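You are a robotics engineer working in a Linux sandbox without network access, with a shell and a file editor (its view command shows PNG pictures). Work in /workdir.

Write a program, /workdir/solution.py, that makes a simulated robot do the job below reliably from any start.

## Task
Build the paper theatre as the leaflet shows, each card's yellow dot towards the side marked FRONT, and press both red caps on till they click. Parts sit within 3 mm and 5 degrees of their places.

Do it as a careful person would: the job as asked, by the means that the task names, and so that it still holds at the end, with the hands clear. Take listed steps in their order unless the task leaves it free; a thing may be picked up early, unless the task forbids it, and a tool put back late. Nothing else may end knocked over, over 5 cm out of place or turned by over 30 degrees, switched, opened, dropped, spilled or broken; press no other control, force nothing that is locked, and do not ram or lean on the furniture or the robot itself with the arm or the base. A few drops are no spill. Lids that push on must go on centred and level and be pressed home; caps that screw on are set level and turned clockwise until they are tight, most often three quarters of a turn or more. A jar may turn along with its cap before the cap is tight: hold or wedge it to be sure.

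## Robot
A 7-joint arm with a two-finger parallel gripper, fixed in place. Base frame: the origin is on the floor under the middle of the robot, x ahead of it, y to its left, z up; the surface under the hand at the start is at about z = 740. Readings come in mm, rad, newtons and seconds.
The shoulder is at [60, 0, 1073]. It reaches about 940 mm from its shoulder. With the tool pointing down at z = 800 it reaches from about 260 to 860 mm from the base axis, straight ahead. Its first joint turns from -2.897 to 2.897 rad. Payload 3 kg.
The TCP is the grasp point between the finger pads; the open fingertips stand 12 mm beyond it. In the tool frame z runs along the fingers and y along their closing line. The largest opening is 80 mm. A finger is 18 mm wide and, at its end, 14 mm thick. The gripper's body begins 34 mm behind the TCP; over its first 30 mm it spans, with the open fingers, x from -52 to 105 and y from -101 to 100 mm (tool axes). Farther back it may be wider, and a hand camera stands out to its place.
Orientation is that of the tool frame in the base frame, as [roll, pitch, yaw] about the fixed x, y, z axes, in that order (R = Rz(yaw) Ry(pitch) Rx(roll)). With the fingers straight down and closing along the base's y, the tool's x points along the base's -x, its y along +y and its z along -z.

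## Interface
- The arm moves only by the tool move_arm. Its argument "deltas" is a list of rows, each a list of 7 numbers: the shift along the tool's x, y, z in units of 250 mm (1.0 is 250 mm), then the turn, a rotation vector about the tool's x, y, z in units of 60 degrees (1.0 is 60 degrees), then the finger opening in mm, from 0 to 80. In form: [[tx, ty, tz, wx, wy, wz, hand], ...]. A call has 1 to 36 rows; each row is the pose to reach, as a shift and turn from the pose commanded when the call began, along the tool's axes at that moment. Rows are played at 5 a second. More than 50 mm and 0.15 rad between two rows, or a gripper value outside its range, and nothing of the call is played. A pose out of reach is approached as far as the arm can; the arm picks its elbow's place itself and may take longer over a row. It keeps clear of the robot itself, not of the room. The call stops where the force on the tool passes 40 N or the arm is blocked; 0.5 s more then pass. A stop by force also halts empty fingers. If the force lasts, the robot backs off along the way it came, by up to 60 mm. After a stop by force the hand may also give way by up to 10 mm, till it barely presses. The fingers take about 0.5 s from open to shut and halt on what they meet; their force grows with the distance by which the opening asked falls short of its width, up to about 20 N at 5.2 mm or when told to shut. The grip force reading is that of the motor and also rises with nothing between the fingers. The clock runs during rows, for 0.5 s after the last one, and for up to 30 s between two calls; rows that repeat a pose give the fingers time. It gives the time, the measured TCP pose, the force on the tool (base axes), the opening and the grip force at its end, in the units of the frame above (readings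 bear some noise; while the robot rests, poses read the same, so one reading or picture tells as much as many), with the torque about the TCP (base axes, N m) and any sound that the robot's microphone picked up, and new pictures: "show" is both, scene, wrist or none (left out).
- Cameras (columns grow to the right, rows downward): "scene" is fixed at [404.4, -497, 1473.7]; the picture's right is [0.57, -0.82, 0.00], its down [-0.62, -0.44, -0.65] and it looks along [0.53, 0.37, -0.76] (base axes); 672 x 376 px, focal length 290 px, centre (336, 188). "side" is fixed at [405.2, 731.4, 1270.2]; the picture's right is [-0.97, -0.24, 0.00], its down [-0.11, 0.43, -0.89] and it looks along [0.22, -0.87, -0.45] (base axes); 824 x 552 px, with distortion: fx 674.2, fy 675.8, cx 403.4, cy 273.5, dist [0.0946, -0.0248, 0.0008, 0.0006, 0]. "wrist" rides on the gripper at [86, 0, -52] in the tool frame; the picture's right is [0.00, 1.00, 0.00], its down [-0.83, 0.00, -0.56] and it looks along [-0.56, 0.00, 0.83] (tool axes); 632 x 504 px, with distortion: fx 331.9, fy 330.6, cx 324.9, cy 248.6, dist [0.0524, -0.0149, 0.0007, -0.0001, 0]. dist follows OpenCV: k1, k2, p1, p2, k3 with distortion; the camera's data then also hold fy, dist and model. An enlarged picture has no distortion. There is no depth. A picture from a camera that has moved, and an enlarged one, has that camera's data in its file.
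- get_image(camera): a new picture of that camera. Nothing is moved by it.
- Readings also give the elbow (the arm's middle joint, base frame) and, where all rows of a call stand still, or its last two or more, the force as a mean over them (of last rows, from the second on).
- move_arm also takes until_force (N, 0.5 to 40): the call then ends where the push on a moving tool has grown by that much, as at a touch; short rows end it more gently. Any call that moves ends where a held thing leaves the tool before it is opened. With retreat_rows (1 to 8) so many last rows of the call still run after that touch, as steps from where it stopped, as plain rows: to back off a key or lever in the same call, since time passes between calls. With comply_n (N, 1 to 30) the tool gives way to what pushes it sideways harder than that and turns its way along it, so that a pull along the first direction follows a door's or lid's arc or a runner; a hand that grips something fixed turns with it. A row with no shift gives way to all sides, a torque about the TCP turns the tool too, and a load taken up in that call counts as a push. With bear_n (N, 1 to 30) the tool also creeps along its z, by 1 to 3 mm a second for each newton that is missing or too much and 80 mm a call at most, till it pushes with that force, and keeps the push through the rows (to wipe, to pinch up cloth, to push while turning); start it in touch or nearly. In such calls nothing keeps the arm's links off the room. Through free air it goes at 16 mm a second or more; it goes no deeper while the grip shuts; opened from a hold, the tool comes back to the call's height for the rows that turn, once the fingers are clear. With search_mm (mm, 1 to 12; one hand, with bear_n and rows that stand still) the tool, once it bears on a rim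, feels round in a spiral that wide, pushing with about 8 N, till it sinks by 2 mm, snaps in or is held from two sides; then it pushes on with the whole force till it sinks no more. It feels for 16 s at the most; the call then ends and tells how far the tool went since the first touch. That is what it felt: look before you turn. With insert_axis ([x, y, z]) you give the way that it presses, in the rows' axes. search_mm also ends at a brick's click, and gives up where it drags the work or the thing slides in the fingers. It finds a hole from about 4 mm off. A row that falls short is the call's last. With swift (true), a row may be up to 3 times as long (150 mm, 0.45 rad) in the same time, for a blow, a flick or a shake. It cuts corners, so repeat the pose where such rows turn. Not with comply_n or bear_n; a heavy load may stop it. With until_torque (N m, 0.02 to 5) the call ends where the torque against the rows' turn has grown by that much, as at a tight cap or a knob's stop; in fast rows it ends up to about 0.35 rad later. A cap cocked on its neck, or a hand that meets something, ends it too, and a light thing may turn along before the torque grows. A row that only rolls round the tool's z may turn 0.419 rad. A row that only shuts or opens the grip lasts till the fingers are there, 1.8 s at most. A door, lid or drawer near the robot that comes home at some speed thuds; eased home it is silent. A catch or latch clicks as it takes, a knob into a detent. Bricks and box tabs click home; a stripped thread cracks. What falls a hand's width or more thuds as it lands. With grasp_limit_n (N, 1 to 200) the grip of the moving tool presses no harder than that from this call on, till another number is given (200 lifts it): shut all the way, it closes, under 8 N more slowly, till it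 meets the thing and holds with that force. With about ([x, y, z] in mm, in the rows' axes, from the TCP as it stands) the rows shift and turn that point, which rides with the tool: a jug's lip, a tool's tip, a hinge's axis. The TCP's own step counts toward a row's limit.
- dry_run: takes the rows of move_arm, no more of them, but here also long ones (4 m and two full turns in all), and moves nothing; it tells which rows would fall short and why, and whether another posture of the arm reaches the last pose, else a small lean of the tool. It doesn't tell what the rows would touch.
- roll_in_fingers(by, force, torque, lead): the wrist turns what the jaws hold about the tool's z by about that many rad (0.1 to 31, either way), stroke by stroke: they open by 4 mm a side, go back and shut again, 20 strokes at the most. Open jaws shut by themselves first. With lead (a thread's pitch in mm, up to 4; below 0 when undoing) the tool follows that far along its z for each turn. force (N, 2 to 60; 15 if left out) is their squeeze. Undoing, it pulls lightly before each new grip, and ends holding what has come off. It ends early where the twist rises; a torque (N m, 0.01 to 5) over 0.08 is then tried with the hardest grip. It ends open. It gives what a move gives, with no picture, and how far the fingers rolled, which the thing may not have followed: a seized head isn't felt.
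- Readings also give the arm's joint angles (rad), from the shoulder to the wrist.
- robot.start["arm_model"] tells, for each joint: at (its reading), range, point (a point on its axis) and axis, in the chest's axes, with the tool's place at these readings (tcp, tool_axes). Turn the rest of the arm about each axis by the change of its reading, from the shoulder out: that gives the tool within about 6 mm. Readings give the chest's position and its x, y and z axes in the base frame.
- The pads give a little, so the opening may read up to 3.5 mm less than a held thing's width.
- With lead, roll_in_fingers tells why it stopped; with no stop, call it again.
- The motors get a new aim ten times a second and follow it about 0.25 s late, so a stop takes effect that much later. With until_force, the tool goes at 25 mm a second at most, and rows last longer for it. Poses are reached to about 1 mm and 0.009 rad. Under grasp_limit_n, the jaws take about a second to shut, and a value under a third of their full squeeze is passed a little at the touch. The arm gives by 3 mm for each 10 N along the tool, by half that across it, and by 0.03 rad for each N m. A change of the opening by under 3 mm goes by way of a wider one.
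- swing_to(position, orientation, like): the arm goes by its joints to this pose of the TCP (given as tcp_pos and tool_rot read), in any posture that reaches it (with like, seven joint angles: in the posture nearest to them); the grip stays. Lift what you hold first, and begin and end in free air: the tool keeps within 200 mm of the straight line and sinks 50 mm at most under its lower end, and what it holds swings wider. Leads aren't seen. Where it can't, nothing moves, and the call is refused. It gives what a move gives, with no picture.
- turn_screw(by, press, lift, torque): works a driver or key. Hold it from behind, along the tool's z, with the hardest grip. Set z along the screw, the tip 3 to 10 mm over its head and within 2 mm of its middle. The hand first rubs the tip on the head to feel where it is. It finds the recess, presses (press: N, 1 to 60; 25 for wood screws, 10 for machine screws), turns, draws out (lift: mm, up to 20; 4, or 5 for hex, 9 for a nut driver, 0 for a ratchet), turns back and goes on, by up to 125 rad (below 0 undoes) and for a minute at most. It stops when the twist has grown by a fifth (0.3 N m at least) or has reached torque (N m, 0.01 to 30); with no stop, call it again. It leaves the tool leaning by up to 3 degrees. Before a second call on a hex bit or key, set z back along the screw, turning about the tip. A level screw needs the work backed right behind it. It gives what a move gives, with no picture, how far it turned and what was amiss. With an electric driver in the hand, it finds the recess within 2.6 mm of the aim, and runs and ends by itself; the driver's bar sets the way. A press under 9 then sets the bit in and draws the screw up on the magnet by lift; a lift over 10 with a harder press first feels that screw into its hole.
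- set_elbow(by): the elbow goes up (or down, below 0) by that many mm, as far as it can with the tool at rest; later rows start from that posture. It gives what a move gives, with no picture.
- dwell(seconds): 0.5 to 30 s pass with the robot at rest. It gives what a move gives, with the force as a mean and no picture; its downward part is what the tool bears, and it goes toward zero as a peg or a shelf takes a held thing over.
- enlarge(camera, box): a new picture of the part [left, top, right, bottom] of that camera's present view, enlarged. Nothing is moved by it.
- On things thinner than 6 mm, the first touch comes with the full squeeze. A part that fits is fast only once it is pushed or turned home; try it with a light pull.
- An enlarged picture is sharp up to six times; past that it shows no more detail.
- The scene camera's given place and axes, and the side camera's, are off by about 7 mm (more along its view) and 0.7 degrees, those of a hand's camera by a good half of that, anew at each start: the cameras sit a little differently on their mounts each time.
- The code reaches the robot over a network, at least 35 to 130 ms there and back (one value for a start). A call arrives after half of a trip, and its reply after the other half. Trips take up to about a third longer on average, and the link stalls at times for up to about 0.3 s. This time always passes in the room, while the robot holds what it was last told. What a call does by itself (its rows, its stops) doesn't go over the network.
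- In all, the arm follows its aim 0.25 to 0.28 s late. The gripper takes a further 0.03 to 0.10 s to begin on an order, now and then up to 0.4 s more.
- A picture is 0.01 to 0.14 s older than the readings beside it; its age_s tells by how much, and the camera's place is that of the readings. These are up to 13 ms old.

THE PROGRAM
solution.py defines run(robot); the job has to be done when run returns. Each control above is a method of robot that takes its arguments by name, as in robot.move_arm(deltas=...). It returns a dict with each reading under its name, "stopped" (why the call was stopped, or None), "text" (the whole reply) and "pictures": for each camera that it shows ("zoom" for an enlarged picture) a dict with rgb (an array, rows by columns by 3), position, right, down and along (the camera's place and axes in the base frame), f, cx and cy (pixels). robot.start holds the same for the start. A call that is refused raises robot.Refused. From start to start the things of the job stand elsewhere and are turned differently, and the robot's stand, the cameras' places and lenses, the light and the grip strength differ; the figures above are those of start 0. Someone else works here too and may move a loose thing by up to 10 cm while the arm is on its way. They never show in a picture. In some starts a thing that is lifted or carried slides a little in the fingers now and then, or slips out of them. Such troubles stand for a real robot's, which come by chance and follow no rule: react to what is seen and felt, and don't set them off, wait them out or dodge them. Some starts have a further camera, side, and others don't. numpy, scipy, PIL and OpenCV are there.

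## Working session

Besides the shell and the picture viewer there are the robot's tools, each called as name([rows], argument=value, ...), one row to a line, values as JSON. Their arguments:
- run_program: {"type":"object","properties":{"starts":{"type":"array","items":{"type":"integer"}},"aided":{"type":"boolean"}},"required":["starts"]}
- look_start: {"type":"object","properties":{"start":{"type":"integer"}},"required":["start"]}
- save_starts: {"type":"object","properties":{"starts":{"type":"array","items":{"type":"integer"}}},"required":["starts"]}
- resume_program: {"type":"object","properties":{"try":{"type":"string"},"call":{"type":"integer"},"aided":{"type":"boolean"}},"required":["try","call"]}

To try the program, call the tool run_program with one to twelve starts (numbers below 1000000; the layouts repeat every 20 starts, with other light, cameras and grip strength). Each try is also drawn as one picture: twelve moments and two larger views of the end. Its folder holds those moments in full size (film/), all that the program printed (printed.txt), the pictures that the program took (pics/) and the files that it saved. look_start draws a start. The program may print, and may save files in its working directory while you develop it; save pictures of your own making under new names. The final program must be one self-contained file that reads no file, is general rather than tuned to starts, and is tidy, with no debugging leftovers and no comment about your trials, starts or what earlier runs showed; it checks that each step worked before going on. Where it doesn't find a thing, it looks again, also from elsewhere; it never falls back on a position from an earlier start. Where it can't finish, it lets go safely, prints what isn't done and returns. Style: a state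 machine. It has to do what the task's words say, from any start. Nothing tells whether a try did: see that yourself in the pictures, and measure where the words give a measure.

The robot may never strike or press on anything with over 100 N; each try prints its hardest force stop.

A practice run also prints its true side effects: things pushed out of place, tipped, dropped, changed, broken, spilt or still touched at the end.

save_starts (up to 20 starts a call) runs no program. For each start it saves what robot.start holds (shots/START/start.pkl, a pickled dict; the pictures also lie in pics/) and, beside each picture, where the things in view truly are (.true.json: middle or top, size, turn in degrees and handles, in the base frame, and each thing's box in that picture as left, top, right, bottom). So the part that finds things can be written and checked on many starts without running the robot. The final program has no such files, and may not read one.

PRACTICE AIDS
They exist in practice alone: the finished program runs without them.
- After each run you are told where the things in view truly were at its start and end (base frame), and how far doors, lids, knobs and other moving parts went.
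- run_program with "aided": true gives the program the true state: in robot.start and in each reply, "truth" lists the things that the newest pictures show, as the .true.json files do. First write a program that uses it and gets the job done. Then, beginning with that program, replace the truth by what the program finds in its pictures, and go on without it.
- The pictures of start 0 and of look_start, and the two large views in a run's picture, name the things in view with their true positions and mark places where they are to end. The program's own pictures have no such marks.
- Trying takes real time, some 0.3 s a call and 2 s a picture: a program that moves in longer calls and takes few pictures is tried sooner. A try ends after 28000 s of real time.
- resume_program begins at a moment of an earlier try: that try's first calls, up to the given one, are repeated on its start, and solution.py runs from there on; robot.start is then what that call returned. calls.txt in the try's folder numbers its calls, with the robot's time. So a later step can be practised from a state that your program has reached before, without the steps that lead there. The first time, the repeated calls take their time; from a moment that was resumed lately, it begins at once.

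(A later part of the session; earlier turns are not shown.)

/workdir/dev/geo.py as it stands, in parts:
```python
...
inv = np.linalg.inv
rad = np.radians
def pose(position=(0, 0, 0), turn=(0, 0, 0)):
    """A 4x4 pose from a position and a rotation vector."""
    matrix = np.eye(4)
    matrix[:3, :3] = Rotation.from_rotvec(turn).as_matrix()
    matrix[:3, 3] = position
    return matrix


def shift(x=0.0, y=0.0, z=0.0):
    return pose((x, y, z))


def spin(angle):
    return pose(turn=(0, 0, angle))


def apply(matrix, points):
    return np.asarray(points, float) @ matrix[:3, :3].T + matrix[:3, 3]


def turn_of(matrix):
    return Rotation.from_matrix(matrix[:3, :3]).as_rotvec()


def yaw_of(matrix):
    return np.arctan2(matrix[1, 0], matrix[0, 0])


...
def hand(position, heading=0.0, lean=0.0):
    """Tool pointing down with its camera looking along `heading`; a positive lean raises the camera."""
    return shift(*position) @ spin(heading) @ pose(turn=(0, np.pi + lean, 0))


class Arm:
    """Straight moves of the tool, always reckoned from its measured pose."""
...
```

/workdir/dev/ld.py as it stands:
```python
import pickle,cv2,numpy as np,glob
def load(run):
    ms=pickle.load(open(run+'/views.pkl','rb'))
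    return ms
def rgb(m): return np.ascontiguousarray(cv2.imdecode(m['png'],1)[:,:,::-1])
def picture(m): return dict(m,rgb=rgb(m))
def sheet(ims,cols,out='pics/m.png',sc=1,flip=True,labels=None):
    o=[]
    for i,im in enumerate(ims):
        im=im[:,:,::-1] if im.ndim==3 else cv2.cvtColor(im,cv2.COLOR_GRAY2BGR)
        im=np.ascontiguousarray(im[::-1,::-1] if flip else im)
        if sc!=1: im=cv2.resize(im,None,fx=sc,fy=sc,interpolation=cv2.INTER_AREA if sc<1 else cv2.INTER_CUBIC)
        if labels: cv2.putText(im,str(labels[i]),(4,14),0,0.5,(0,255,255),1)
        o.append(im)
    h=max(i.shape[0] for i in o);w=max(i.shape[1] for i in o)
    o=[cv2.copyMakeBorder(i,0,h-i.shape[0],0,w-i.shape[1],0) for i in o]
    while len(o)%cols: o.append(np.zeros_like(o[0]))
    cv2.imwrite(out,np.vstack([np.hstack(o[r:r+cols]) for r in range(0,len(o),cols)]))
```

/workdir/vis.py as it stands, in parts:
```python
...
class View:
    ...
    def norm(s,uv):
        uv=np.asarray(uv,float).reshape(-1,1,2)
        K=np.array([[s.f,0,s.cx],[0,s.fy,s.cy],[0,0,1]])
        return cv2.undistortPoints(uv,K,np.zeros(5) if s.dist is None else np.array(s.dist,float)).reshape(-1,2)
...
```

View /workdir/pics/m.png

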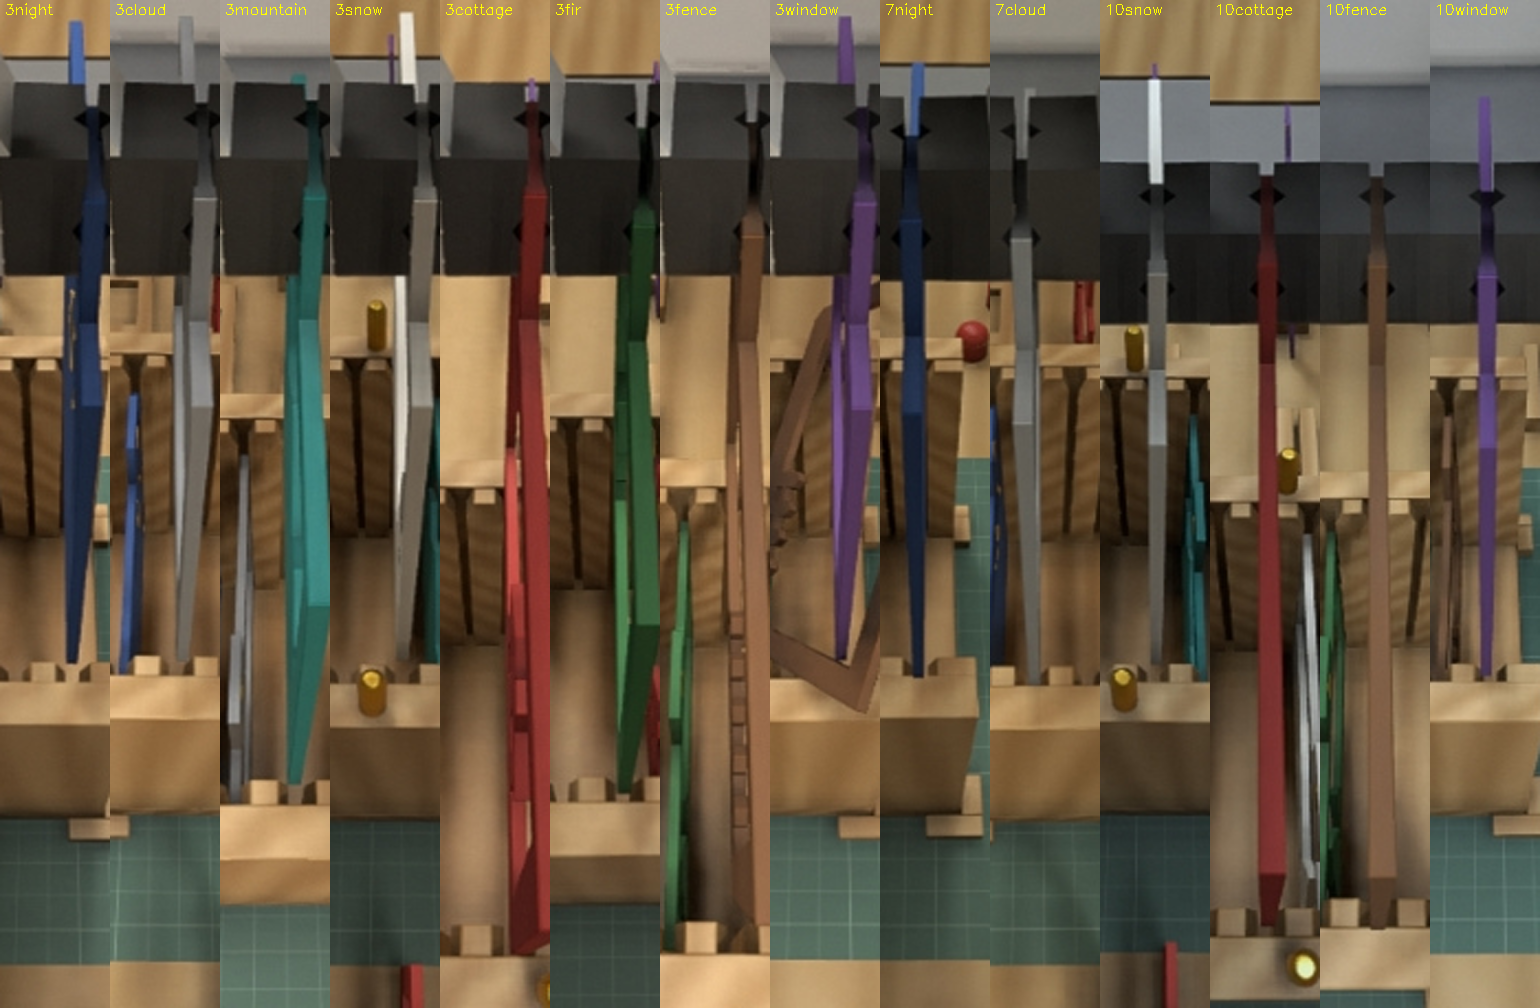

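```bash
cd /workdir && python - <<'E'
import sys; sys.path.insert(0,'dev'); from ld import *; from geo import *
for run in sorted(glob.glob('runs/01[45]_*')):
    ms=load(run); out=[]
    # moves of things that stand on the board, away from the hand
    last={}
    for m in ms:
        th=[(t['name'],apply(inv(m['B']),t['centre'])) for t in m['truth']]; tcp=apply(inv(m['B']),m['tool'][:3,3])
        caps=sorted([tuple(p[:2].round().astype(int).tolist()) for n,p in th if 'cap' in n and p[2]<15])
        if 'cap' not in m['tag'] and m['tag']!='final':
            for c in caps:
                if not any(np.hypot(c[0]-d[0],c[1]-d[1])<6 for d in last.setdefault('caps',[])): last['caps'].append(c); out.append(f"{m['tag']}:cap{c}")
        for n,p in th:
            if 'cap' in n: continue
            if n in last and np.linalg.norm(last[n]-p)>5 and last[n][2]<55 and p[2]<55 and n.split()[0] not in m['tag']: out.append(f"{m['tag']}:{n}{(p-last[n]).round().tolist()}")
            last[n]=p
    print(run[5:],out[:6])
E
for s in 5 6 8 9 19; do echo "## $s"; grep -E "INHAND cap|snap|== cap" runs/015_start$s/log.txt | cut -c1-120 | grep -E "snap|at \[ *-?[0-9]\.? .* 13[0-9]\. *\]"; done
```

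```text
014_start1 ['cal:cap(90, 235)', 'cal:cap(107, 158)']
014_start2 ['cal:cap(83, 178)', 'cal:cap(90, 235)']
014_start4 ['cal:cap(90, 170)', 'cal:cap(90, 235)']
015_start10 ['cal:cap(90, 235)', 'cal:cap(95, 184)', 'cap_grip:theatre roof[3.0, 8.0, 5.0]', 'cap_lift:theatre roof[-5.0, -3.0, -5.0]']
015_start11 ['cal:cap(84, 246)', 'cal:cap(90, 170)', 'roof_hov:cap(71, 278)', 'roof_hov:cap(77, 202)', 'roof_hov:paper theatre board[-15.0, 33.0, 0.0]', 'cap_done:theatre roof[8.0, 7.0, -4.0]']
015_start12 ['cal:cap(90, 170)', 'cal:cap(91, 215)']
015_start14 ['cal:cap(90, 170)', 'cal:cap(100, 221)', 'cap_grip:paper theatre board[-1.0, -6.0, 0.0]']
015_start17 ['cal:cap(90, 235)', 'cal:cap(108, 163)']
015_start19 ['cal:cap(90, 170)', 'cal:cap(90, 235)']
015_start3 ['cal:cap(90, 235)', 'cal:cap(102, 190)']
015_start5 ['cal:cap(90, 170)', 'cal:cap(104, 233)']
015_start6 ['cal:cap(90, 170)', 'cal:cap(90, 235)']
015_start7 ['cal:cap(71, 191)', 'cal:cap(90, 236)', 'roof_lift:cottage card[-8.0, -1.0, -2.0]', 'roof_hov:cap(57, 217)', 'roof_hov:cap(76, 261)', 'roof_hov:cottage card[-16.0, 26.0, 0.0]']
015_start8 ['cal:cap(90, 171)', 'cal:cap(90, 236)']
015_start9 ['cal:cap(90, 171)', 'cal:cap(90, 236)']
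## 5
## 6
go [1.000e-01 6.070e+01 1.403e+02] err [-0.6 -0.3  0.5] gap 17.7 F [-5.2, 1.0, 8.5] t 247.5  ['heard: snap']
  INHAND cap [-2.1  0.7 59.6] at [  1.  61. 137.] yaw 180.0 tilt 0 [875.0, 896.0]
  INHAND cap [-0.4  0.7 66.2] at [  0. -61. 137.] yaw 180.0 tilt 0 [875.0, 896.0]
## 8
go [ -0.8  60.3 140.9] err [0.4 0.3 0.6] gap 17.2 F [-3.2, 1.1, 8.1] t 247.5  ['heard: snap']
  INHAND cap [-0.5  2.4 59.6] at [ -0.   60.3 137. ] yaw 180.0 tilt 0 [875.0, 896.0]
go [ -0.2 -61.3 142.4] err [-0.1 -0.1  0.7] gap 17.2 F [-2.3, -3.6, 10.1] t 268.6  ['heard: snap']
  INHAND cap [-0.8  0.1 59.1] at [ -0.  -61.3 137. ] yaw 179.0 tilt 0 [875.0, 896.0]
## 9
  INHAND cap [ 0.5 -1.8 59.4] at [ -0.   60.3 138. ] yaw 169.0 tilt 0 [876.0, 897.0]
go [  0.4 -61.6 141.4] err [-0.4  0.4  0.6] gap 17.2 F [-3.9, 1.6, 7.2] t 268.8  ['heard: snap']
  INHAND cap [ 0.5  1.6 62.5] at [ -0.  -61.3 137. ] yaw 180.0 tilt 0 [875.0, 896.0]
## 19
go [ -0.5  60.1 140.7] err [0.4 0.2 0.4] gap 17.4 F [-1.6, 2.3, 6.7] t 246.8  ['heard: snap']
  INHAND cap [ 0.1 -0.5 59.7] at [ -1.  60. 137.] yaw 180.0 tilt 0 [875.0, 896.0]
go [ -0.2 -61.3 141. ] err [-0.2 -0.2  0.5] gap 17.2 F [-3.3, -1.1, 8.1] t 267.9  ['heard: snap']
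  INHAND cap [ 0.1 -0.9 60.3] at [  0. -61. 137.] yaw 181.0 tilt 0 [875.0, 896.0]
```

```bash
cd /workdir && cp solution.py dev/collect_aided.py && cat > solution.py <<'E'
exec(open('/workdir/dev/geo.py').read())
def run(robot):
    a=Arm(robot); log=open('log.txt','w')
    def L(*x): log.write(' '.join(map(str,x))+'\n'); log.flush()
    cmd=[a.tool.copy()]
    def go(T,tag='',step=40,**k):
        real=a.tool; a.tool=cmd[0]; a.go(T,step=step,**k); cmd[0]=T
        e=a.tool[:3,3]-T[:3,3]; L(tag,T[:3,3].round(1),'err',e.round(1),(turn_of(a.tool@inv(T))*1000).round(0),a.reply['time_s'])
    H=hand((620,-60,1000),rad(90))
    go(H); 
    for i in range(3): go(H,'same')
    for rep in range(2):
        go(shift(z=40)@H,'up'); go(H,'down')
    for i in range(1,6): go(shift(x=0.5*i)@H,'x+')
    for i in range(4,-1,-1): go(shift(x=0.5*i)@H,'x-')
    for i in range(1,6): go(shift(z=-2*i)@H,'z2')
    for i in range(1,5): go(shift(z=-10-8*i)@H,'z8')
    for rep in range(2):
        go(shift(y=100)@H,'far'); go(H,'back')
    go(shift(z=40)@H,'up'); go(H,'slow',step=3)
    go(shift(z=40)@H,'up'); go(H,'until',until_force=6)
    go(shift(z=40)@H,'up'); go(H,'rest',rest=5)
    go(H,'same',rest=5)
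E
```

```text
(no output)
```

run_program(starts=[0])

```text
start 0: the program ran to its end; ended at 41 s after 38 calls; force stops 0; side effects: none; picture: runs/016_start0/film.png
truly, at the start (base frame, mm): window card middle [636.0, 270.0, 801.0], turned -90.0 degrees; fence card middle [553.0, 135.0, 801.0], turned -90.0 degrees; fir tree card middle [553.0, -195.0, 801.0], turned -90.0 degrees; cottage card middle [638.0, -195.0, 801.0], turned -90.0 degrees; snow hill card middle [553.0, 270.0, 801.0], turned -90.0 degrees; mountain card middle [638.0, 135.0, 801.0], turned -90.0 degrees; cloud card middle [553.0, -330.0, 801.0], turned -90.0 degrees; night sky card middle [638.0, -330.0, 801.0], turned -90.0 degrees; theatre roof middle [730.0, -230.0, 761.0], turned -90.0 degrees; pin cap middle [718.0, 205.0, 759.0], turned 90.0 degrees; pin cap middle [718.0, 140.0, 759.0], turned 90.0 degrees
truly, at the end (base frame, mm): window card middle [636.0, 270.0, 801.0], turned -90.0 degrees; fence card middle [553.0, 135.0, 801.0], turned -90.0 degrees; fir tree card middle [553.0, -195.0, 801.0], turned -90.0 degrees; cottage card middle [638.0, -195.0, 801.0], turned -90.0 degrees; snow hill card middle [553.0, 270.0, 801.0], turned -90.0 degrees; mountain card middle [638.0, 135.0, 801.0], turned -90.0 degrees; cloud card middle [553.0, -330.0, 801.0], turned -90.0 degrees; night sky card middle [638.0, -330.0, 801.0], turned -90.0 degrees; theatre roof middle [730.0, -230.0, 761.0], turned -90.0 degrees; pin cap middle [718.0, 205.0, 759.0], turned 90.0 degrees; pin cap middle [718.0, 140.0, 759.0], turned 90.0 degrees; theatre case middle [628.0, -30.0, 817.0], turned -90.0 degrees; paper theatre board middle [658.0, -30.0, 751.0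], turned -90.0 degrees; paper theatre leaflet middle [924.0, 0.0, 873.0], turned -91.0 degrees
```

```bash
cd /workdir && cat runs/016_start0/log.txt
```

```text
 [ 620.  -60. 1000.] err [0.4 2.4 1.1] [-3. -1. -0.] 3.2
same [ 620.  -60. 1000.] err [0.  2.2 0.9] [-2. -2. -3.] 4.0
same [ 620.  -60. 1000.] err [-0.1  2.2  0.9] [-2. -2. -3.] 4.7
same [ 620.  -60. 1000.] err [-0.1  2.2  0.9] [-2. -2. -3.] 5.5
up [ 620.  -60. 1040.] err [0.  1.  1.1] [-2. -2. -3.] 6.5
down [ 620.  -60. 1000.] err [ 3.2 -0.3  1.2] [-2. -2. -3.] 7.5
up [ 620.  -60. 1040.] err [ 2.  -0.1  1.7] [-2. -2. -3.] 8.4
down [ 620.  -60. 1000.] err [ 1.1 -0.9 -0.1] [-2. -2. -3.] 9.4
x+ [ 620.5  -60.  1000. ] err [ 0.3 -0.9  0.1] [-2. -2. -3.] 10.2
x+ [ 621.  -60. 1000.] err [-0.2 -0.9  0.1] [-2. -2. -3.] 11.0
x+ [ 621.5  -60.  1000. ] err [0. 0. 0.] [-2. -2. -3.] 11.8
x+ [ 622.  -60. 1000.] err [ 0.2  0.3 -0.1] [-2. -2. -3.] 12.5
x+ [ 622.5  -60.  1000. ] err [-0.2  0.3 -0.1] [-2. -2. -3.] 13.3
x- [ 622.  -60. 1000.] err [-0.2 -0.2 -0.2] [-2. -2. -3.] 14.1
x- [ 621.5  -60.  1000. ] err [ 0.2 -0.2 -0.2] [-2. -2. -3.] 14.8
x- [ 621.  -60. 1000.] err [ 0.7 -0.2 -0.2] [-2. -2. -3.] 15.6
x- [ 620.5  -60.  1000. ] err [ 0.   0.2 -0.1] [-2. -2. -3.] 16.4
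x- [ 620.  -60. 1000.] err [ 0.7  0.1 -0.3] [-2. -2. -3.] 17.2
z2 [620. -60. 998.] err [0.3 0.6 0.3] [-2. -2. -3.] 18.0
z2 [620. -60. 996.] err [-0.3 -0.4  0.1] [-2. -2. -3.] 18.7
z2 [620. -60. 994.] err [-0.4 -0.3 -0.1] [-2. -2. -3.] 19.5
z2 [620. -60. 992.] err [-0.2 -0.4  0.8] [-2. -2. -3.] 20.3
z2 [620. -60. 990.] err [-0.3 -0.5  0.3] [-2. -2. -3.] 21.1
z8 [620. -60. 982.] err [-0.4 -0.4  1. ] [-2. -2. -3.] 21.9
z8 [620. -60. 974.] err [-0.4  0.7  0.6] [-2. -2. -3.] 22.6
z8 [620. -60. 966.] err [-0.7 -0.1  0.8] [-2. -2. -3.] 23.4
z8 [620. -60. 958.] err [ 0.1 -0.5  0.5] [-2. -2. -3.] 24.2
far [ 620.   40. 1000.] err [0.7 0.3 1.9] [-3. -2. -3.] 25.4
back [ 620.  -60. 1000.] err [-0.1 -1.9  0.4] [-0. -2. -1.] 26.6
far [ 620.   40. 1000.] err [ 0.6 -0.5 -0.8] [-3. -2. -3.] 27.7
back [ 620.  -60. 1000.] err [-1.6 -0.8 -1. ] [-0. -2. -1.] 28.9
up [ 620.  -60. 1040.] err [ 0.4  0.3 -0.1] [-2. -2. -3.] 29.9
slow [ 620.  -60. 1000.] err [-0.3 -0.3  0. ] [-2. -2. -3.] 33.3
up [ 620.  -60. 1040.] err [-0.2 -0.9 -0.3] [-2. -2. -3.] 34.2
until [ 620.  -60. 1000.] err [-0.4 -1.1 -0.2] [-2. -2. -3.] 36.4
up [ 620.  -60. 1040.] err [-0.3 -0.5 -1.7] [-2. -2. -3.] 37.4
rest [ 620.  -60. 1000.] err [ 0.1 -1.  -1.2] [-2. -2. -3.] 39.4
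same [ 620.  -60. 1000.] err [ 0.1 -1.1 -1.3] [-2. -2. -3.] 41.1
```

```bash
cd /workdir
python - <<'E'
import sys; sys.path.insert(0,'dev'); from ld import *
ims=[];lab=[]
for run in ('015_start14','015_start6','015_start17'):
    ms=load('runs/'+run)
    for i in (0,1,3,5):
        ims.append(rgb(ms[i])); lab.append(run[9:]+ms[i]['tag'])
sheet(ims,4,labels=lab,sc=.62)
E
```

```text
(no output)
```

View /workdir/pics/m.png

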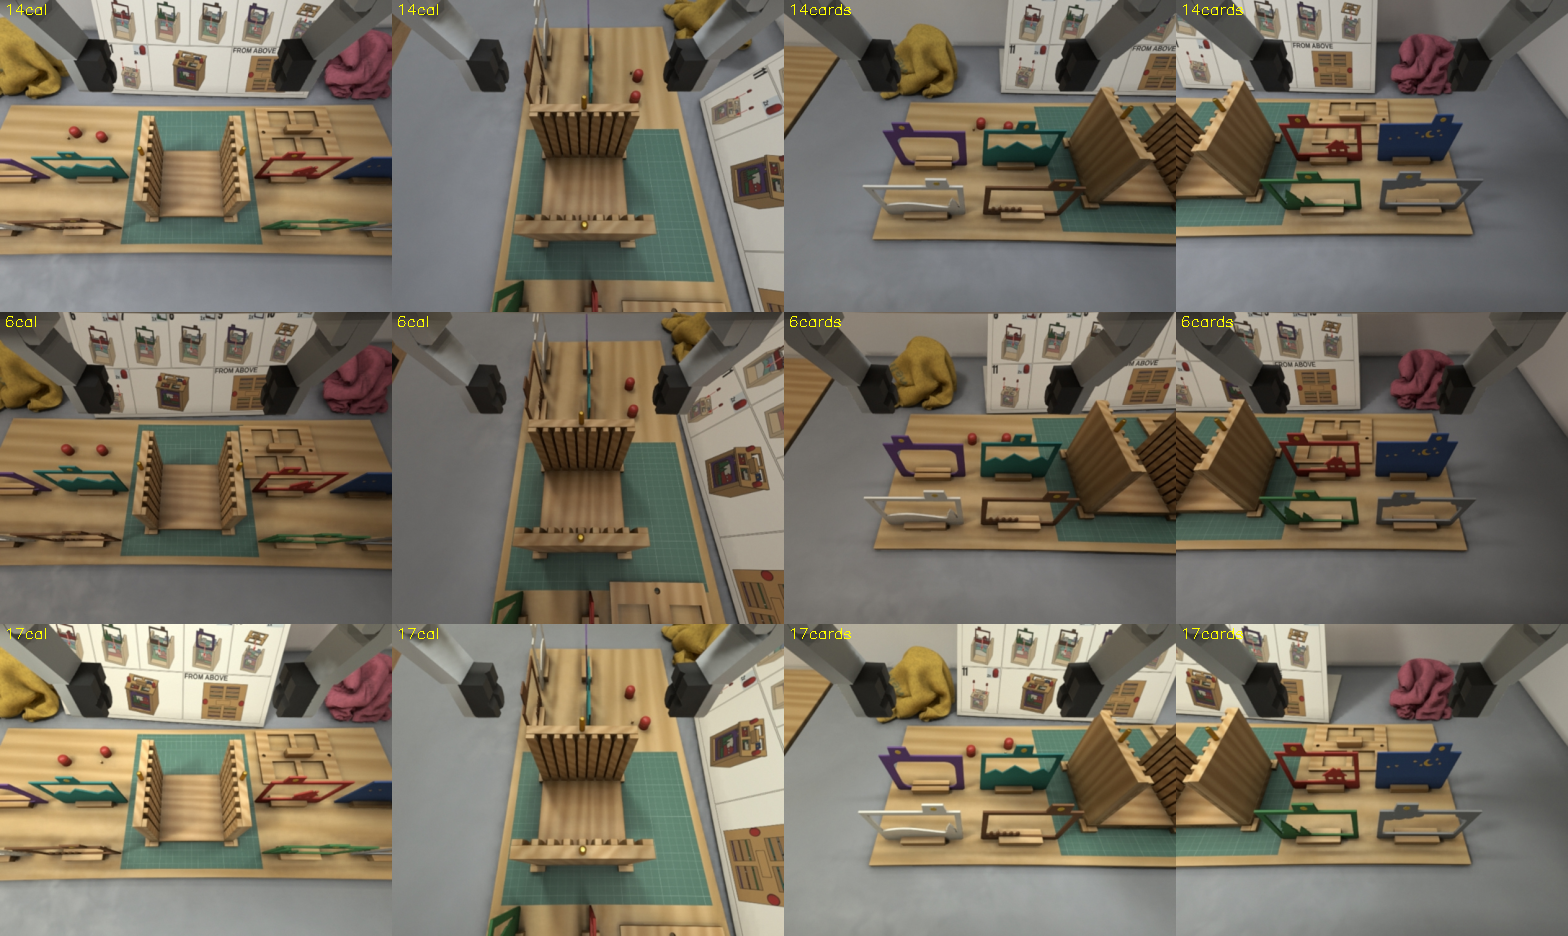

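```bash
cd /workdir && cat > dev/view.py <<'E'
from geo import *

# ---- kit
BOARD_TOP = 749.0
BOARD = ((-110, -370, -9), (170, 370, 0))
MAT = ((-98, -110, 0), (158, 110, 0))
CASE = ((-58, -66, 0), (58, 66, 120))

GREEN = np.array([-1.0, 1.0, 0.0])
WARM = np.array([1.0, 0.0, -1.0])
LIGHT = np.array([1.0, 1.0, 1.0]) / 3


class View:
    """One picture, in log colours, with its camera model."""

    def __init__(self, picture, mount=np.eye(4)):
        self.image = np.log(picture["rgb"].astype(np.float32) + 6)
        axes = np.array([picture["right"], picture["down"], picture["along"]], float).T
        self.given = pose(picture["position"], Rotation.from_matrix(axes).as_rotvec())
        self.camera = self.given @ mount
        self.focal = np.array([picture["f"], picture.get("fy", picture["f"])])
        self.centre = np.array([picture["cx"], picture["cy"]]) - 0.5
        self.lens = np.array(picture.get("dist") or [0] * 5, float)

    def pixels(self, points, camera=None):
        """Pixel places of points; those behind the camera or far outside its field land off the picture."""
        local = apply(inv(self.camera if camera is None else camera), points)
        depth = np.maximum(local[..., 2], 1e-3)
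        x, y = np.clip(local[..., 0] / depth, -1.6, 1.6), np.clip(local[..., 1] / depth, -1.6, 1.6)
        k1, k2, p1, p2, k3 = self.lens
        r = x * x + y * y
        gain = 1 + r * (k1 + r * (k2 + r * k3))
        bent = (x * gain + 2 * p1 * x * y + p2 * (r + 2 * x * x), y * gain + p1 * (r + 2 * y * y) + 2 * p2 * x * y)
        return np.stack(bent, -1) * self.focal + self.centre

    def read(self, pixels, image=None):
        """Picture values at pixel places, NaN outside the picture."""
        image = self.image if image is None else image
        flat = pixels.reshape(-1, 2).astype(np.float32)
        padded = np.resize(flat, (len(flat) // 1024 + 1, 1024, 2))
        values = cv2.remap(image, padded, None, cv2.INTER_LINEAR, borderValue=(np.nan,) * 3)
        return values.reshape(-1, *image.shape[2:])[:len(flat)].reshape(pixels.shape[:-1] + image.shape[2:])

    def colours(self, points, image=None):
        return self.read(self.pixels(points), image)


def grid(xs, ys, z):
    """Points of a level grid; the first index runs along x."""
    x, y = np.meshgrid(xs, ys, indexing="ij")
    return np.stack([x, y, np.full(x.shape, float(z))], -1)


def inside(points, box, margin=0.0):
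    low, high = np.array(box, float)[:, :2]
    return ((points[..., :2] >= low - margin) & (points[..., :2] <= high + margin)).all(-1)


def match_on_plane(maps, templates, step, reach, yaws):
    """Best (score, row, column, yaw) of turned templates in level maps; templates(points) gives one per map."""
    ticks = np.arange(-(reach // step), reach // step + 1) * step
    points = grid(ticks, ticks, 0)
    best = (-np.inf,)
    for yaw in yaws:
        kernels = templates(apply(spin(-yaw), points))
        score = sum(cv2.filter2D(np.nan_to_num(image).astype(np.float32), -1, kernel.astype(np.float32),
                                 borderType=cv2.BORDER_CONSTANT) for image, kernel in zip(maps, kernels))
        place = np.unravel_index(score.argmax(), score.shape)
        best = max(best, (score[place], *place, yaw))
    return best


def find_board(views):
    """Rough pose of the case from the wooden board and its green mat, or None."""
    xs, ys = np.arange(-300, 1100, 5.0), np.arange(-1000, 1000, 5.0)
    wood, green = [], []
    for view in views:
        colours = view.colours(grid(xs, ys, BOARD_TOP))
        colours = colours - np.median(view.image.reshape(-1, 3) - (view.image @ LIGHT).reshape(-1, 1), 0)
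        wood.append(np.clip((colours @ WARM - 0.15) / 0.25, 0, 1))
        green.append(np.clip((colours @ GREEN - 0.08) / 0.12, 0, 1))
    maps = [np.fmax.reduce(wood), np.fmax.reduce(green)]
    middle = np.mean(MAT, 0)

    def templates(points):
        points = points + middle
        mat, board = inside(points, MAT), inside(points, BOARD)
        regions = ((board & ~mat, inside(points, BOARD, 25) & ~board), (mat, inside(points, MAT, 25) & ~mat))
        return [plus / plus.sum() - minus / minus.sum() for plus, minus in regions]

    score, row, column, yaw = match_on_plane(maps, templates, 5.0, 430, rad(np.arange(0, 180, 3)))
    score, row, column, yaw = match_on_plane(maps, templates, 5.0, 430, yaw + rad(np.arange(-2, 2.1, 0.5)))
    if np.cos(yaw - np.arctan2(ys[column], xs[row])) < 0:
        yaw -= np.pi
    return score, shift(xs[row], ys[column], BOARD_TOP) @ spin(yaw) @ shift(*-middle)
E
cat > dev/t_board.py <<'E'
import sys,pickle,json,glob,time; sys.path.insert(0,'dev'); from view import *
H={'night sky card':(10,-300),'cottage card':(10,-165),'mountain card':(10,165),'cloud card':(-75,-300),'fir tree card':(-75,-165),'fence card':(-75,165),'snow hill card':(-75,300)}
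for s in range(20):
    th=[t for f in glob.glob(f'shots/{s}/pics/*.true.json') for t in json.load(open(f))['things']]
    t=[t for t in th if t['name'] in H][0]; B=shift(*t['centre'])@spin(rad(t['yaw']+90))@shift(-H[t['name']][0],-H[t['name']][1],-52)
    P=pickle.load(open(f'shots/{s}/start.pkl','rb'))['pictures']; o=[]; t0=time.time()
    for cams in (['scene'],['wrist'],['scene','wrist'],['scene','wrist','side']):
        sc,E=find_board([View(P[c]) for c in cams]); D=inv(B)@E
        o.append(f"{sc:.2f} {D[0,3]:4.0f} {D[1,3]:4.0f} {np.degrees(yaw_of(D)):4.1f}")
    print(s,' | '.join(o),round(time.time()-t0,1))
E
python dev/t_board.py
```

```text
Traceback (most recent call last):
  File "/workdir/dev/t_board.py", line 8, in <module>
    sc,E=find_board([View(P[c]) for c in cams]); D=inv(B)@E
                     ~~~~^^^^^^
  File "/workdir/dev/view.py", line 24, in __init__
    self.lens = np.array(picture.get("dist") or [0] * 5, float)
                         ^^^^^^^^^^^^^^^^^^^^^^^^^^^^^^
ValueError: The truth value of an array with more than one element is ambiguous. Use a.any() or a.all()
```

```bash
cd /workdir && sed -i 's/np.array(picture.get("dist") or \[0\] \* 5, float)/np.zeros(5) if picture.get("dist") is None else np.array(picture["dist"], float)/' dev/view.py && python dev/t_board.py
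```

```text
0 1.23  -13   -5  0.5 | 0.73   -3  -10  0.0 | 1.26   -8   -5  0.5 | 1.24   -3  -10  0.0 4.2
1 1.22   -3   -0  0.5 | 0.70    2   99  1.0 | 1.27    2   -0  0.5 | 1.29    2   -5  0.0 4.1
2 1.18  -12    7 -0.0 | 0.38 -233 -200 -89.5 | 1.15  -12   -0 -0.0 | 0.93  -12   -0 -0.0 4.0
3 1.15   -5    6 -1.0 | 0.86   -1   -5 -0.5 | 1.09   -1    1  0.5 | 1.12    2   -2 -0.0 4.1
4 1.09   -8   -6  1.0 | 1.03  -13    0 -0.5 | 1.29   -8   -0  0.5 | 1.01   -8   -5  0.0 4.1
5 1.25   -8    0 -0.5 | 1.07    2    0  0.0 | 1.27   -3    0  0.0 | 1.27    2    0  0.0 4.2
6 1.13   17  -10  0.0 | 0.67   -8   94  1.0 | 0.91   12    0  0.0 | 1.10   -3    5  0.0 4.2
7 1.30   -4   -1 -0.5 | 0.50    7  -25 -1.5 | 1.33   -4   -1 -0.5 | 1.35   -4   -1 -0.0 4.2
8 1.28   -7    2 -0.0 | 0.85   -0  -11 -1.0 | 1.41   -4   -8 -0.0 | 1.42   -4   -1 -0.0 4.5
9 1.34    3   -1 -0.0 | 1.25   -4    6 -0.0 | 1.42   -0    2 -0.0 | 1.27   -7    3 -0.5 4.5
10 1.22    7    5  0.0 | 1.03   -8    0 -0.5 | 1.25   -3    5  0.0 | 0.85  -23   10  0.0 4.3
11 1.24   -3    6 -1.0 | 0.75    2    5  0.0 | 1.27    2    5  0.0 | 0.98  -18    5  0.0 4.4
12 1.24  -19   20 -1.0 | 0.86  -12    5 -0.0 | 1.11  -15    9 -0.0 | 1.06  -12   12 -0.0 4.4
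13 1.26   -3  -10 -0.5 | 1.12   -3   -0  0.5 | 1.42   -3  -10  0.0 | 1.18   -3    0  0.0 4.3
14 1.33   -1    3 -0.0 | 0.88   -5   -0 -0.5 | 1.31   -1    3 -0.5 | 1.30   -5    7 -0.0 4.0
15 1.07  -13   10  0.5 | 0.72   -3    5  0.0 | 1.16   -8   10  0.5 | 1.14   -8   10  0.5 4.2
16 1.09   17    5  0.0 | 1.01    7    5  0.0 | 1.01    7    5  0.0 | 0.97    2    5  0.0 4.1
17 0.84    2   -2 -0.5 | 0.53   -2  -34 -0.5 | 0.91    2   -2 -0.5 | 1.08    2   -2 -0.5 4.0
18 1.28   10   12  0.5 | 0.62   -8  -33 -1.0 | 1.01    6    9 -0.0 | 0.95   -1    9 -0.5 4.1
19 1.24    2   20  0.0 | 0.92   -3   10  0.5 | 1.28    2   15  0.0 | 1.25   -8   10  0.0 4.1
```

```bash
cd /workdir && python - <<'E'
s=open('dev/view.py').read()
s=s.replace('''    def __init__(self, picture, mount=np.eye(4)):
        self.image = np.log(picture["rgb"].astype(np.float32) + 6)
''','''    def __init__(self, picture, mount=np.eye(4), blocks=()):
        self.rgb = picture["rgb"].astype(np.float32)
        self.image = np.log(self.rgb + 6)
        self.blocks = list(blocks)
''')
open('dev/view.py','w').write(s)
E
cat > dev/edges.py <<'E'
from view import *

WALL_IN, WALL_OUT, WALL_TOP = 55.7, 66.0, 120.0
TOOTH_IN, TOOTH_TOP, TOOTH_HALF, PITCH, FLOOR = 50.5, 118.9, 2.8, 13.0, 14.0
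WALLS = [((-58, WALL_IN, 0), (58, WALL_OUT, 119.5)), ((-58, -WALL_OUT, 0), (58, -WALL_IN, 119.5)),
         ((-58, TOOTH_IN, 0), (58, WALL_OUT, 116)), ((-58, -WALL_OUT, 0), (58, -TOOTH_IN, 116)),
         ((-58, -60, 0), (58, 60, 13.5))]


def edge(start, end, outward, contrast, step):
    """Samples of a straight edge: place, direction, outward side, and the colour drop that shows it."""
    start, end = np.array(start, float), np.array(end, float)
    length = np.linalg.norm(end - start)
    count = max(1, int((length - 1.5) / step))
    places = (0.75 + (np.arange(count) + 0.5) * (length - 1.5) / count) / length
    return [[start + (end - start) * place, (end - start) / length, outward, contrast] for place in places]


def mirrored(samples):
    """The samples together with their mirror images in both upright middle planes."""
    samples = np.array(samples, float)
    copies = [samples * [[u, v, 1]] * 3 + 0 for u in () for v in ()]
    for flip in itertools.product((1, -1), (1, -1), (1,)):
        copies.append(samples * [flip, flip, flip, (1, 1, 1)])
    return np.concatenate(copies)


def outline(box, contrast, step):
    """The upper rim of a box."""
    (u0, v0, _), (u1, v1, z) = box
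    return np.array(edge((u0, v0, z), (u1, v0, z), (0, -1, 0), contrast, step)
                    + edge((u0, v1, z), (u1, v1, z), (0, 1, 0), contrast, step)
                    + edge((u0, v0, z), (u0, v1, z), (-1, 0, 0), contrast, step)
                    + edge((u1, v0, z), (u1, v1, z), (1, 0, 0), contrast, step), float)


def case_edges():
    on_mat, lit = -GREEN / 0.2, LIGHT / 0.15
    samples = edge((58, 0, FLOOR), (58, 48, FLOOR), (1, 0, 0), on_mat, 4)
    samples += edge((58, TOOTH_IN, 15), (58, TOOTH_IN, 114), (1, 0, 0), on_mat, 5)
    samples += edge((58, WALL_OUT, 15), (58, WALL_OUT, 114), (0, 1, 0), on_mat, 5)
    for contrast in (on_mat, lit):
        samples += edge((0, WALL_OUT, WALL_TOP), (58, WALL_OUT, WALL_TOP), (0, 1, 0), contrast, 3)
        samples += edge((58, WALL_IN, WALL_TOP), (58, WALL_OUT, WALL_TOP), (1, 0, 0), contrast, 2)
    for k in range(4):
        slot = (k + 0.5) * PITCH
        samples += edge((slot - 3, WALL_IN, WALL_TOP), (slot + 3, WALL_IN, WALL_TOP), (0, -1, 0), lit, 1.5)
        for side in (1, -1):
            u = slot + side * (PITCH / 2 - TOOTH_HALF)
            samples += edge((u, TOOTH_IN, TOOTH_TOP), (u, WALL_IN, TOOTH_TOP), (-side, 0, 0), lit, 1.5)
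        u = (k + 1) * PITCH
        samples += edge((u - TOOTH_HALF, TOOTH_IN, TOOTH_TOP), (u + TOOTH_HALF, TOOTH_IN, TOOTH_TOP), (0, -1, 0), lit, 1.5)
    return mirrored(samples)


BOARD_EDGES = np.concatenate([outline(MAT, GREEN / 0.2, 8), outline(BOARD, WARM / 0.2, 14)])
CASE_EDGES = case_edges()


def hidden(points, eye, blocks):
    """Which points have one of the (pose, box) blocks between them and the eye."""
    result = np.zeros(len(points), bool)
    for frame, box in blocks:
        start = apply(inv(frame), points)
        ray = apply(inv(frame), eye) - start
        ray[np.abs(ray) < 1e-9] = 1e-9
        cuts = (np.array(box, float)[:, None] - start) / ray
        enter, leave = cuts.min(0).max(1), cuts.max(0).min(1)
        result |= (leave > np.maximum(enter, 0) + 0.6 / np.linalg.norm(ray, axis=1)) & (enter < 1)
    return result


def peak(values, index):
    """Sub-sample offset of the peaks at `index` in the rows of `values`."""
    rows = np.arange(len(values))
    before, middle, after = (values[rows, index + k] for k in (-1, 0, 1))
    return np.clip(0.5 * (before - after) / np.minimum(before - 2 * middle + after, -1e-6), -1, 1)


def trace_edges(view, camera, body, samples, reach, blocks):
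    """Looks across each visible edge sample for its colour drop within `reach` mm."""
    places, along, outward, contrast = samples.transpose(1, 0, 2)
    points = apply(body, places)
    pixels = view.pixels(points, camera)
    tangent = view.pixels(apply(body, places + 0.1 * along), camera) - pixels
    tangent /= np.linalg.norm(tangent, axis=1, keepdims=True) + 1e-9
    normal = tangent[:, ::-1] * (1, -1)
    normal *= np.sign(((view.pixels(apply(body, places + 0.1 * outward), camera) - pixels) * normal).sum(1))[:, None]
    seen = (pixels > 6).all(1) & (pixels < np.array(view.rgb.shape[1::-1]) - 7).all(1)
    seen = np.flatnonzero(seen & ~hidden(points, camera[:3, 3], blocks))
    if not len(seen):
        return places[seen], normal[seen], np.zeros(0), np.zeros(0), 0
    scale = apply(inv(camera), points[seen])[:, 2] / view.focal[0]
    span = max(2, int(reach / np.median(scale)))
    ticks = np.arange(-span - 3, span + 4.0)
    lines = pixels[seen, None] + ticks[:, None] * normal[seen, None]
    profile = np.mean([view.read(lines + k * tangent[seen, None], view.rgb) for k in (-1.5, -0.5, 0.5, 1.5)], 0)
    slope = cv2.GaussianBlur(np.nan_to_num(np.linalg.norm(np.gradient(profile, axis=1), axis=2)), (5, 1), 0.8)
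    level = (np.log(profile + 6) * contrast[seen, None]).sum(2)
    drop = np.nan_to_num(level[:, :-6] + level[:, 1:-5] - level[:, 5:-1] - level[:, 6:]) / 2
    middle = slope[:, 3:-3]
    valid = (middle >= slope[:, 2:-4]) & (middle > slope[:, 4:-2]) & (middle > 1.5) & (drop > 1)
    score = valid * np.minimum(drop, 4) * np.sqrt(middle) * np.exp(-0.5 * (ticks[3:-3] / (0.8 * span)) ** 2)
    best = score.argmax(1) + 3
    found = score.max(1) > 0
    target = (pixels[seen] * normal[seen]).sum(1) + ticks[best] + peak(slope, best)
    return places[seen][found], normal[seen][found], target[found], scale[found], len(seen)


def fit_edges(views, body, stages, spread, solids=(), mount_spread=(0,) * 6):
    """Moves a body, and if allowed the camera on its mount, until its edges lie on those of the pictures.

    stages: (edge samples, search reach in mm), coarse to fine; spread: how far each of the six freedoms may be off.
    Returns the body's pose, the change of the mount and the share of the last stage's visible samples that fit."""
    spread = np.array([*spread, *mount_spread], float)
    free = np.flatnonzero(spread)

    def poses(x):
        change = np.zeros(12)
        change[free] = x * spread[free]
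        return body @ pose(change[:3], change[3:6]), pose(change[6:9], change[9:])

    def misses(x):
        placed, mount = poses(x)
        return np.concatenate([((view.pixels(apply(placed, places), view.camera @ mount) * normal).sum(1) - target) * scale
                               for view, (places, normal, target, scale, _) in zip(views, traces)])

    def costs(x):
        miss = misses(x)
        return np.concatenate([np.sign(miss) * np.sqrt(np.log1p((4 * miss / reach) ** 2)) * reach / 4 / 0.5, x])

    x = np.zeros(len(free))
    for samples, reach in stages:
        placed, mount = poses(x)
        own = [(placed, box) for box in solids]
        traces = [trace_edges(view, view.camera @ mount, placed, samples, reach, own + view.blocks) for view in views]
        x = least_squares(costs, x, max_nfev=15).x
    fit_edges.last = traces, misses(x)
    return *poses(x), (np.abs(misses(x)) < 0.5).sum() / max(40, sum(trace[-1] for trace in traces))
E
cat > dev/ds.py <<'E'
import sys; sys.path.insert(0,'/workdir/dev')
from ld import *; from edges import *
def fingers(m): return (m['tool'],((-10,-m['gap']/2-35,-70),(10,m['gap']/2+35,12)))
def V(m,mount=np.eye(4),blocks=None): return View(picture(m),mount,[fingers(m)] if blocks is None else blocks)
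def thing(m,name):
    ts=[t for t in m['truth'] if name in t['name']]
    return min(ts,key=lambda t:np.linalg.norm(t['centre']-m['tool'][:3,3])) if ts else None
def draw(v,body,sc=1):
    im=np.clip(v.rgb,0,255).astype(np.uint8).copy(); (tr,),miss=fit_edges.last
    if sc!=1: im=cv2.resize(im,None,fx=sc,fy=sc,interpolation=cv2.INTER_CUBIC)
    for p,e in zip((v.pixels(apply(body,tr[0]))+.5)*sc-.5,miss): cv2.circle(im,tuple(np.round(p*8).astype(int)),9,(0,255,0) if abs(e)<.5 else (255,0,0),-1,cv2.LINE_AA,3)
    return im
def six(D): return np.r_[D[:3,3],turn_of(D)*1000]
RUNS=sorted(glob.glob('/workdir/runs/01[45]_*'))
np.set_printoptions(precision=2,suppress=True,linewidth=200)
E
cat > dev/t_cal.py <<'E'
from ds import *
import time
ALL=np.concatenate([BOARD_EDGES,CASE_EDGES]); out={}
for run in RUNS:
    ms=load(run); B=ms[0]['B']; t0=time.time()
    v0=V(ms[0]); sc,E=find_board([v0]); e0=six(inv(B)@E)
    E,_,s0=fit_edges([v0],E,[(BOARD_EDGES,r) for r in (20,12,6,3)],(20,20,3,.005,.005,.05),WALLS)
    vs=[V(m) for m in ms[:3]]
    F,M,s=fit_edges(vs,E,[(BOARD_EDGES,12),(BOARD_EDGES,6),(ALL,2.5),(ALL,1.5),(ALL,1)],(10,10,10,0,0,.03),WALLS,(4,4,4,.01,.01,.01))
    print(run[-8:],f'{sc:.2f}',e0[[0,1,5]].round(),six(inv(B)@E)[[0,1,5]].round(),f'{s0:.2f}|',six(inv(B)@F)[[0,1,2,5]].round(1),six(M).round(1),f'{s:.2f}',round(time.time()-t0,1))
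    out[run]=(F,M)
pickle.dump(out,open('/workdir/dev/cal.pkl','wb'))
E
cd dev && sed -i '/copies = \[samples \* \[\[u/c\    copies = []' edges.py && python t_cal.py
```

```text
4_start1 1.07 [ 2. -0.  9.] [ 1. -1.  9.] 0.99| [ 0.6 -0.5 -2.1  0. ] [ 1.1  0.6  0.7  3.4 -4.2  8.5] 0.77 1.3
4_start2 1.04 [-1. -4.  0.] [ 4. -1.  1.] 0.98| [-1.  -0.4 -7.3 -6.1] [ 1.1 -5.  -1.3  0.1 -2.6  6.2] 0.70 1.3
4_start4 0.95 [-8.  0.  0.] [-7. -1. -1.] 0.88| [-0.9  0.8  1.5  7.1] [-0.2  2.5  2.9 -6.7  5.8 -7.3] 0.53 1.3
_start10 1.10 [-3. -0.  9.] [ 1. -0.  2.] 0.98| [-0.4  0.5 -8.   2.3] [ 0.6 -2.   0.5 -1.1  0.3  0.1] 0.61 1.3
_start11 1.07 [  2.   6. -17.] [ 2.  2. -5.] 0.98| [-1.   1.4  0.1 -4. ] [ 1.5 -2.2 -0.7  1.7 -8.  -3. ] 0.59 1.2
_start12 1.05 [-1. -5.  0.] [ 0. -4. -2.] 0.99| [  0.4  -0.8  -1.3 -43.9] [  8.    2.4  -0.2   3.9 -17.3  39. ] 0.67 1.2
_start14 1.08 [-1. -4.  0.] [ 3. -2. -0.] 0.99| [ 0.1  0.6 -3.3  8. ] [ 1.2 -3.  -0.8 -1.2  3.5 -7.4] 0.60 1.3
_start17 1.08 [-2.  1.  0.] [-1.  0.  1.] 0.99| [-0.4  1.   0.5 -0.8] [ 0.9  0.7 -0.4  0.3 -1.5  1.5] 0.72 1.3
_start19 1.07 [-3.  5.  9.] [1. 3. 3.] 0.97| [-0.1  1.  -3.6  7. ] [-2.4  0.7 -1.2  3.9  0.6 -3.5] 0.68 1.3
5_start3 0.88 [-1. -5.  0.] [-2. -4. -2.] 0.96| [-1.1 -0.1  3.6  1.7] [ 4.1 -0.5  3.  -0.1 -0.6 -4.1] 0.73 1.2
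5_start5 0.92 [2. 0. 0.] [-0.  2. -4.] 0.99| [ 0.8 -0.1  9.6 -0.1] [-2.1  2.9 -2.8  1.4  0.7 -4.3] 0.74 1.2
5_start6 1.00 [-8.  0. -9.] [ 4.  1. -6.] 0.91| [ -0.9  -0.1 -13.3  -3.5] [-1.7 -4.  -1.8  1.5  1.6 -2.1] 0.74 1.2
5_start7 1.05 [-0.  2.  0.] [0. 5. 1.] 0.99| [ -0.3   1.5   3.8 -16.7] [-1.5  0.2 -0.5  0.5 -7.  15.6] 0.67 1.3
5_start8 1.04 [ 3. -8.  0.] [ 6. -5. -1.] 0.99| [ 0.5  0.5 -5.  -6.1] [ 6.  -3.6 -2.7  4.2 -1.7  4.7] 0.78 1.2
5_start9 1.03 [-4. -1.  0.] [-4.  2.  3.] 1.00| [-0.2  1.3  3.2 -5.3] [ 0.5  2.8  1.1 -3.  -3.2  7.8] 0.65 1.3
```

```bash
cd /workdir/dev && cat > t_cal.py <<'E'
from ds import *
import time
ALL=np.concatenate([BOARD_EDGES,CASE_EDGES]); out={}
for run in RUNS:
    ms=load(run); B=ms[0]['B']; t0=time.time()
    vs=[V(ms[i]) for i in (0,1,2,3,5)]
    F,M,s=fit_edges(vs,B,[(BOARD_EDGES,16),(BOARD_EDGES,8),(BOARD_EDGES,4),(ALL,2.5),(ALL,1.5),(ALL,1)],(3,3,0,0,0,.01),WALLS,(5,5,10,.01,.01,.01))
    print(run[-8:],six(inv(B)@F)[[0,1,2,5]].round(1),six(M).round(1),f'{s:.2f}',round(time.time()-t0,1))
    out[run]=(F,M)
pickle.dump(out,open('/workdir/dev/cal.pkl','wb'))
ims=[]
for run in RUNS[3:15:2]:
    ms=load(run); m=ms[1]; v=V(m,out[run][1]); g=m['gap']/2
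    for sgn in (1,-1):
        Y,Z=np.meshgrid(np.arange(-6,26,.125),np.arange(-22,18,.125)); P=np.stack([9+0*Y,sgn*(g+Y),Z],-1)
        im=np.nan_to_num(v.colours(apply(m['tool'],P),v.rgb)); im=(255*(im/255)**.7).astype(np.uint8)
        for y in range(0,26,5): im[::6,int((y+6)*8)]=(255,255,0)
        for z in (-12,-6,0,6,12): im[int((z+22)*8),::6]=(255,255,0)
        ims.append(im)
sheet(ims,6,'/workdir/pics/m.png',flip=False)
E
python t_cal.py
```

```text
4_start1 [ 0.7 -0.3  0.   1.8] [ 0.5  1.3 -1.3  2.9 -1.8  7.1] 0.67 0.3
4_start2 [-0.6 -0.2  0.  -0.8] [ 0.3 -2.7 -7.8 -2.4  0.8  1.5] 0.71 0.3
4_start4 [-0.4  0.5  0.   0.6] [  1.5   0.8   4.3 -11.5  -0.9  -2.9] 0.66 0.3
_start10 [0.2 0.5 0.  0.7] [ 0.6  0.3 -6.7 -5.   0.2  1.6] 0.72 0.3
_start11 [-0.7  0.3  0.   2.3] [  1.5  -2.8  -0.9  -0.6  -7.2 -10.6] 0.72 0.3
_start12 [ 0.4 -0.8  0.  -3.6] [ 5.2  2.4 -1.4  2.  -1.5  3.1] 0.43 0.4
_start14 [ 0.7  0.7  0.  -0.3] [ 1.5 -2.8 -3.7 -6.3  2.1  1.2] 0.70 0.3
_start17 [-0.1  0.6  0.   0.3] [ 1.5  0.1  0.2 -1.2 -3.7 -0.7] 0.73 0.3
_start19 [-0.1  0.7  0.   2.2] [-1.1  1.5 -4.5  1.2 -4.  -0.8] 0.65 0.3
5_start3 [-1.  -0.5  0.  -0.5] [ 4.7 -2.1  6.1 -0.8 -3.4 -3. ] 0.72 0.3
5_start5 [ 0.9 -0.1  0.  -0.2] [-2.2 -1.3  6.2  0.2  0.9 -3.6] 0.66 0.3
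5_start6 [-0.7  0.2  0.   0.3] [ -2.5   1.2 -14.1   0.1   5.1  -4.8] 0.68 0.3
5_start7 [ 0.3  1.1  0.  -1.1] [-2.1 -2.2  3.3 -3.3 -4.   0.2] 0.67 0.3
5_start8 [0.3 0.7 0.  0. ] [ 5.2 -1.4 -7.   5.4  1.8 -0.7] 0.72 0.2
5_start9 [0.4 1.  0.  0.7] [ 0.7  0.6  4.1 -7.1 -3.8  1.2] 0.72 0.2
```

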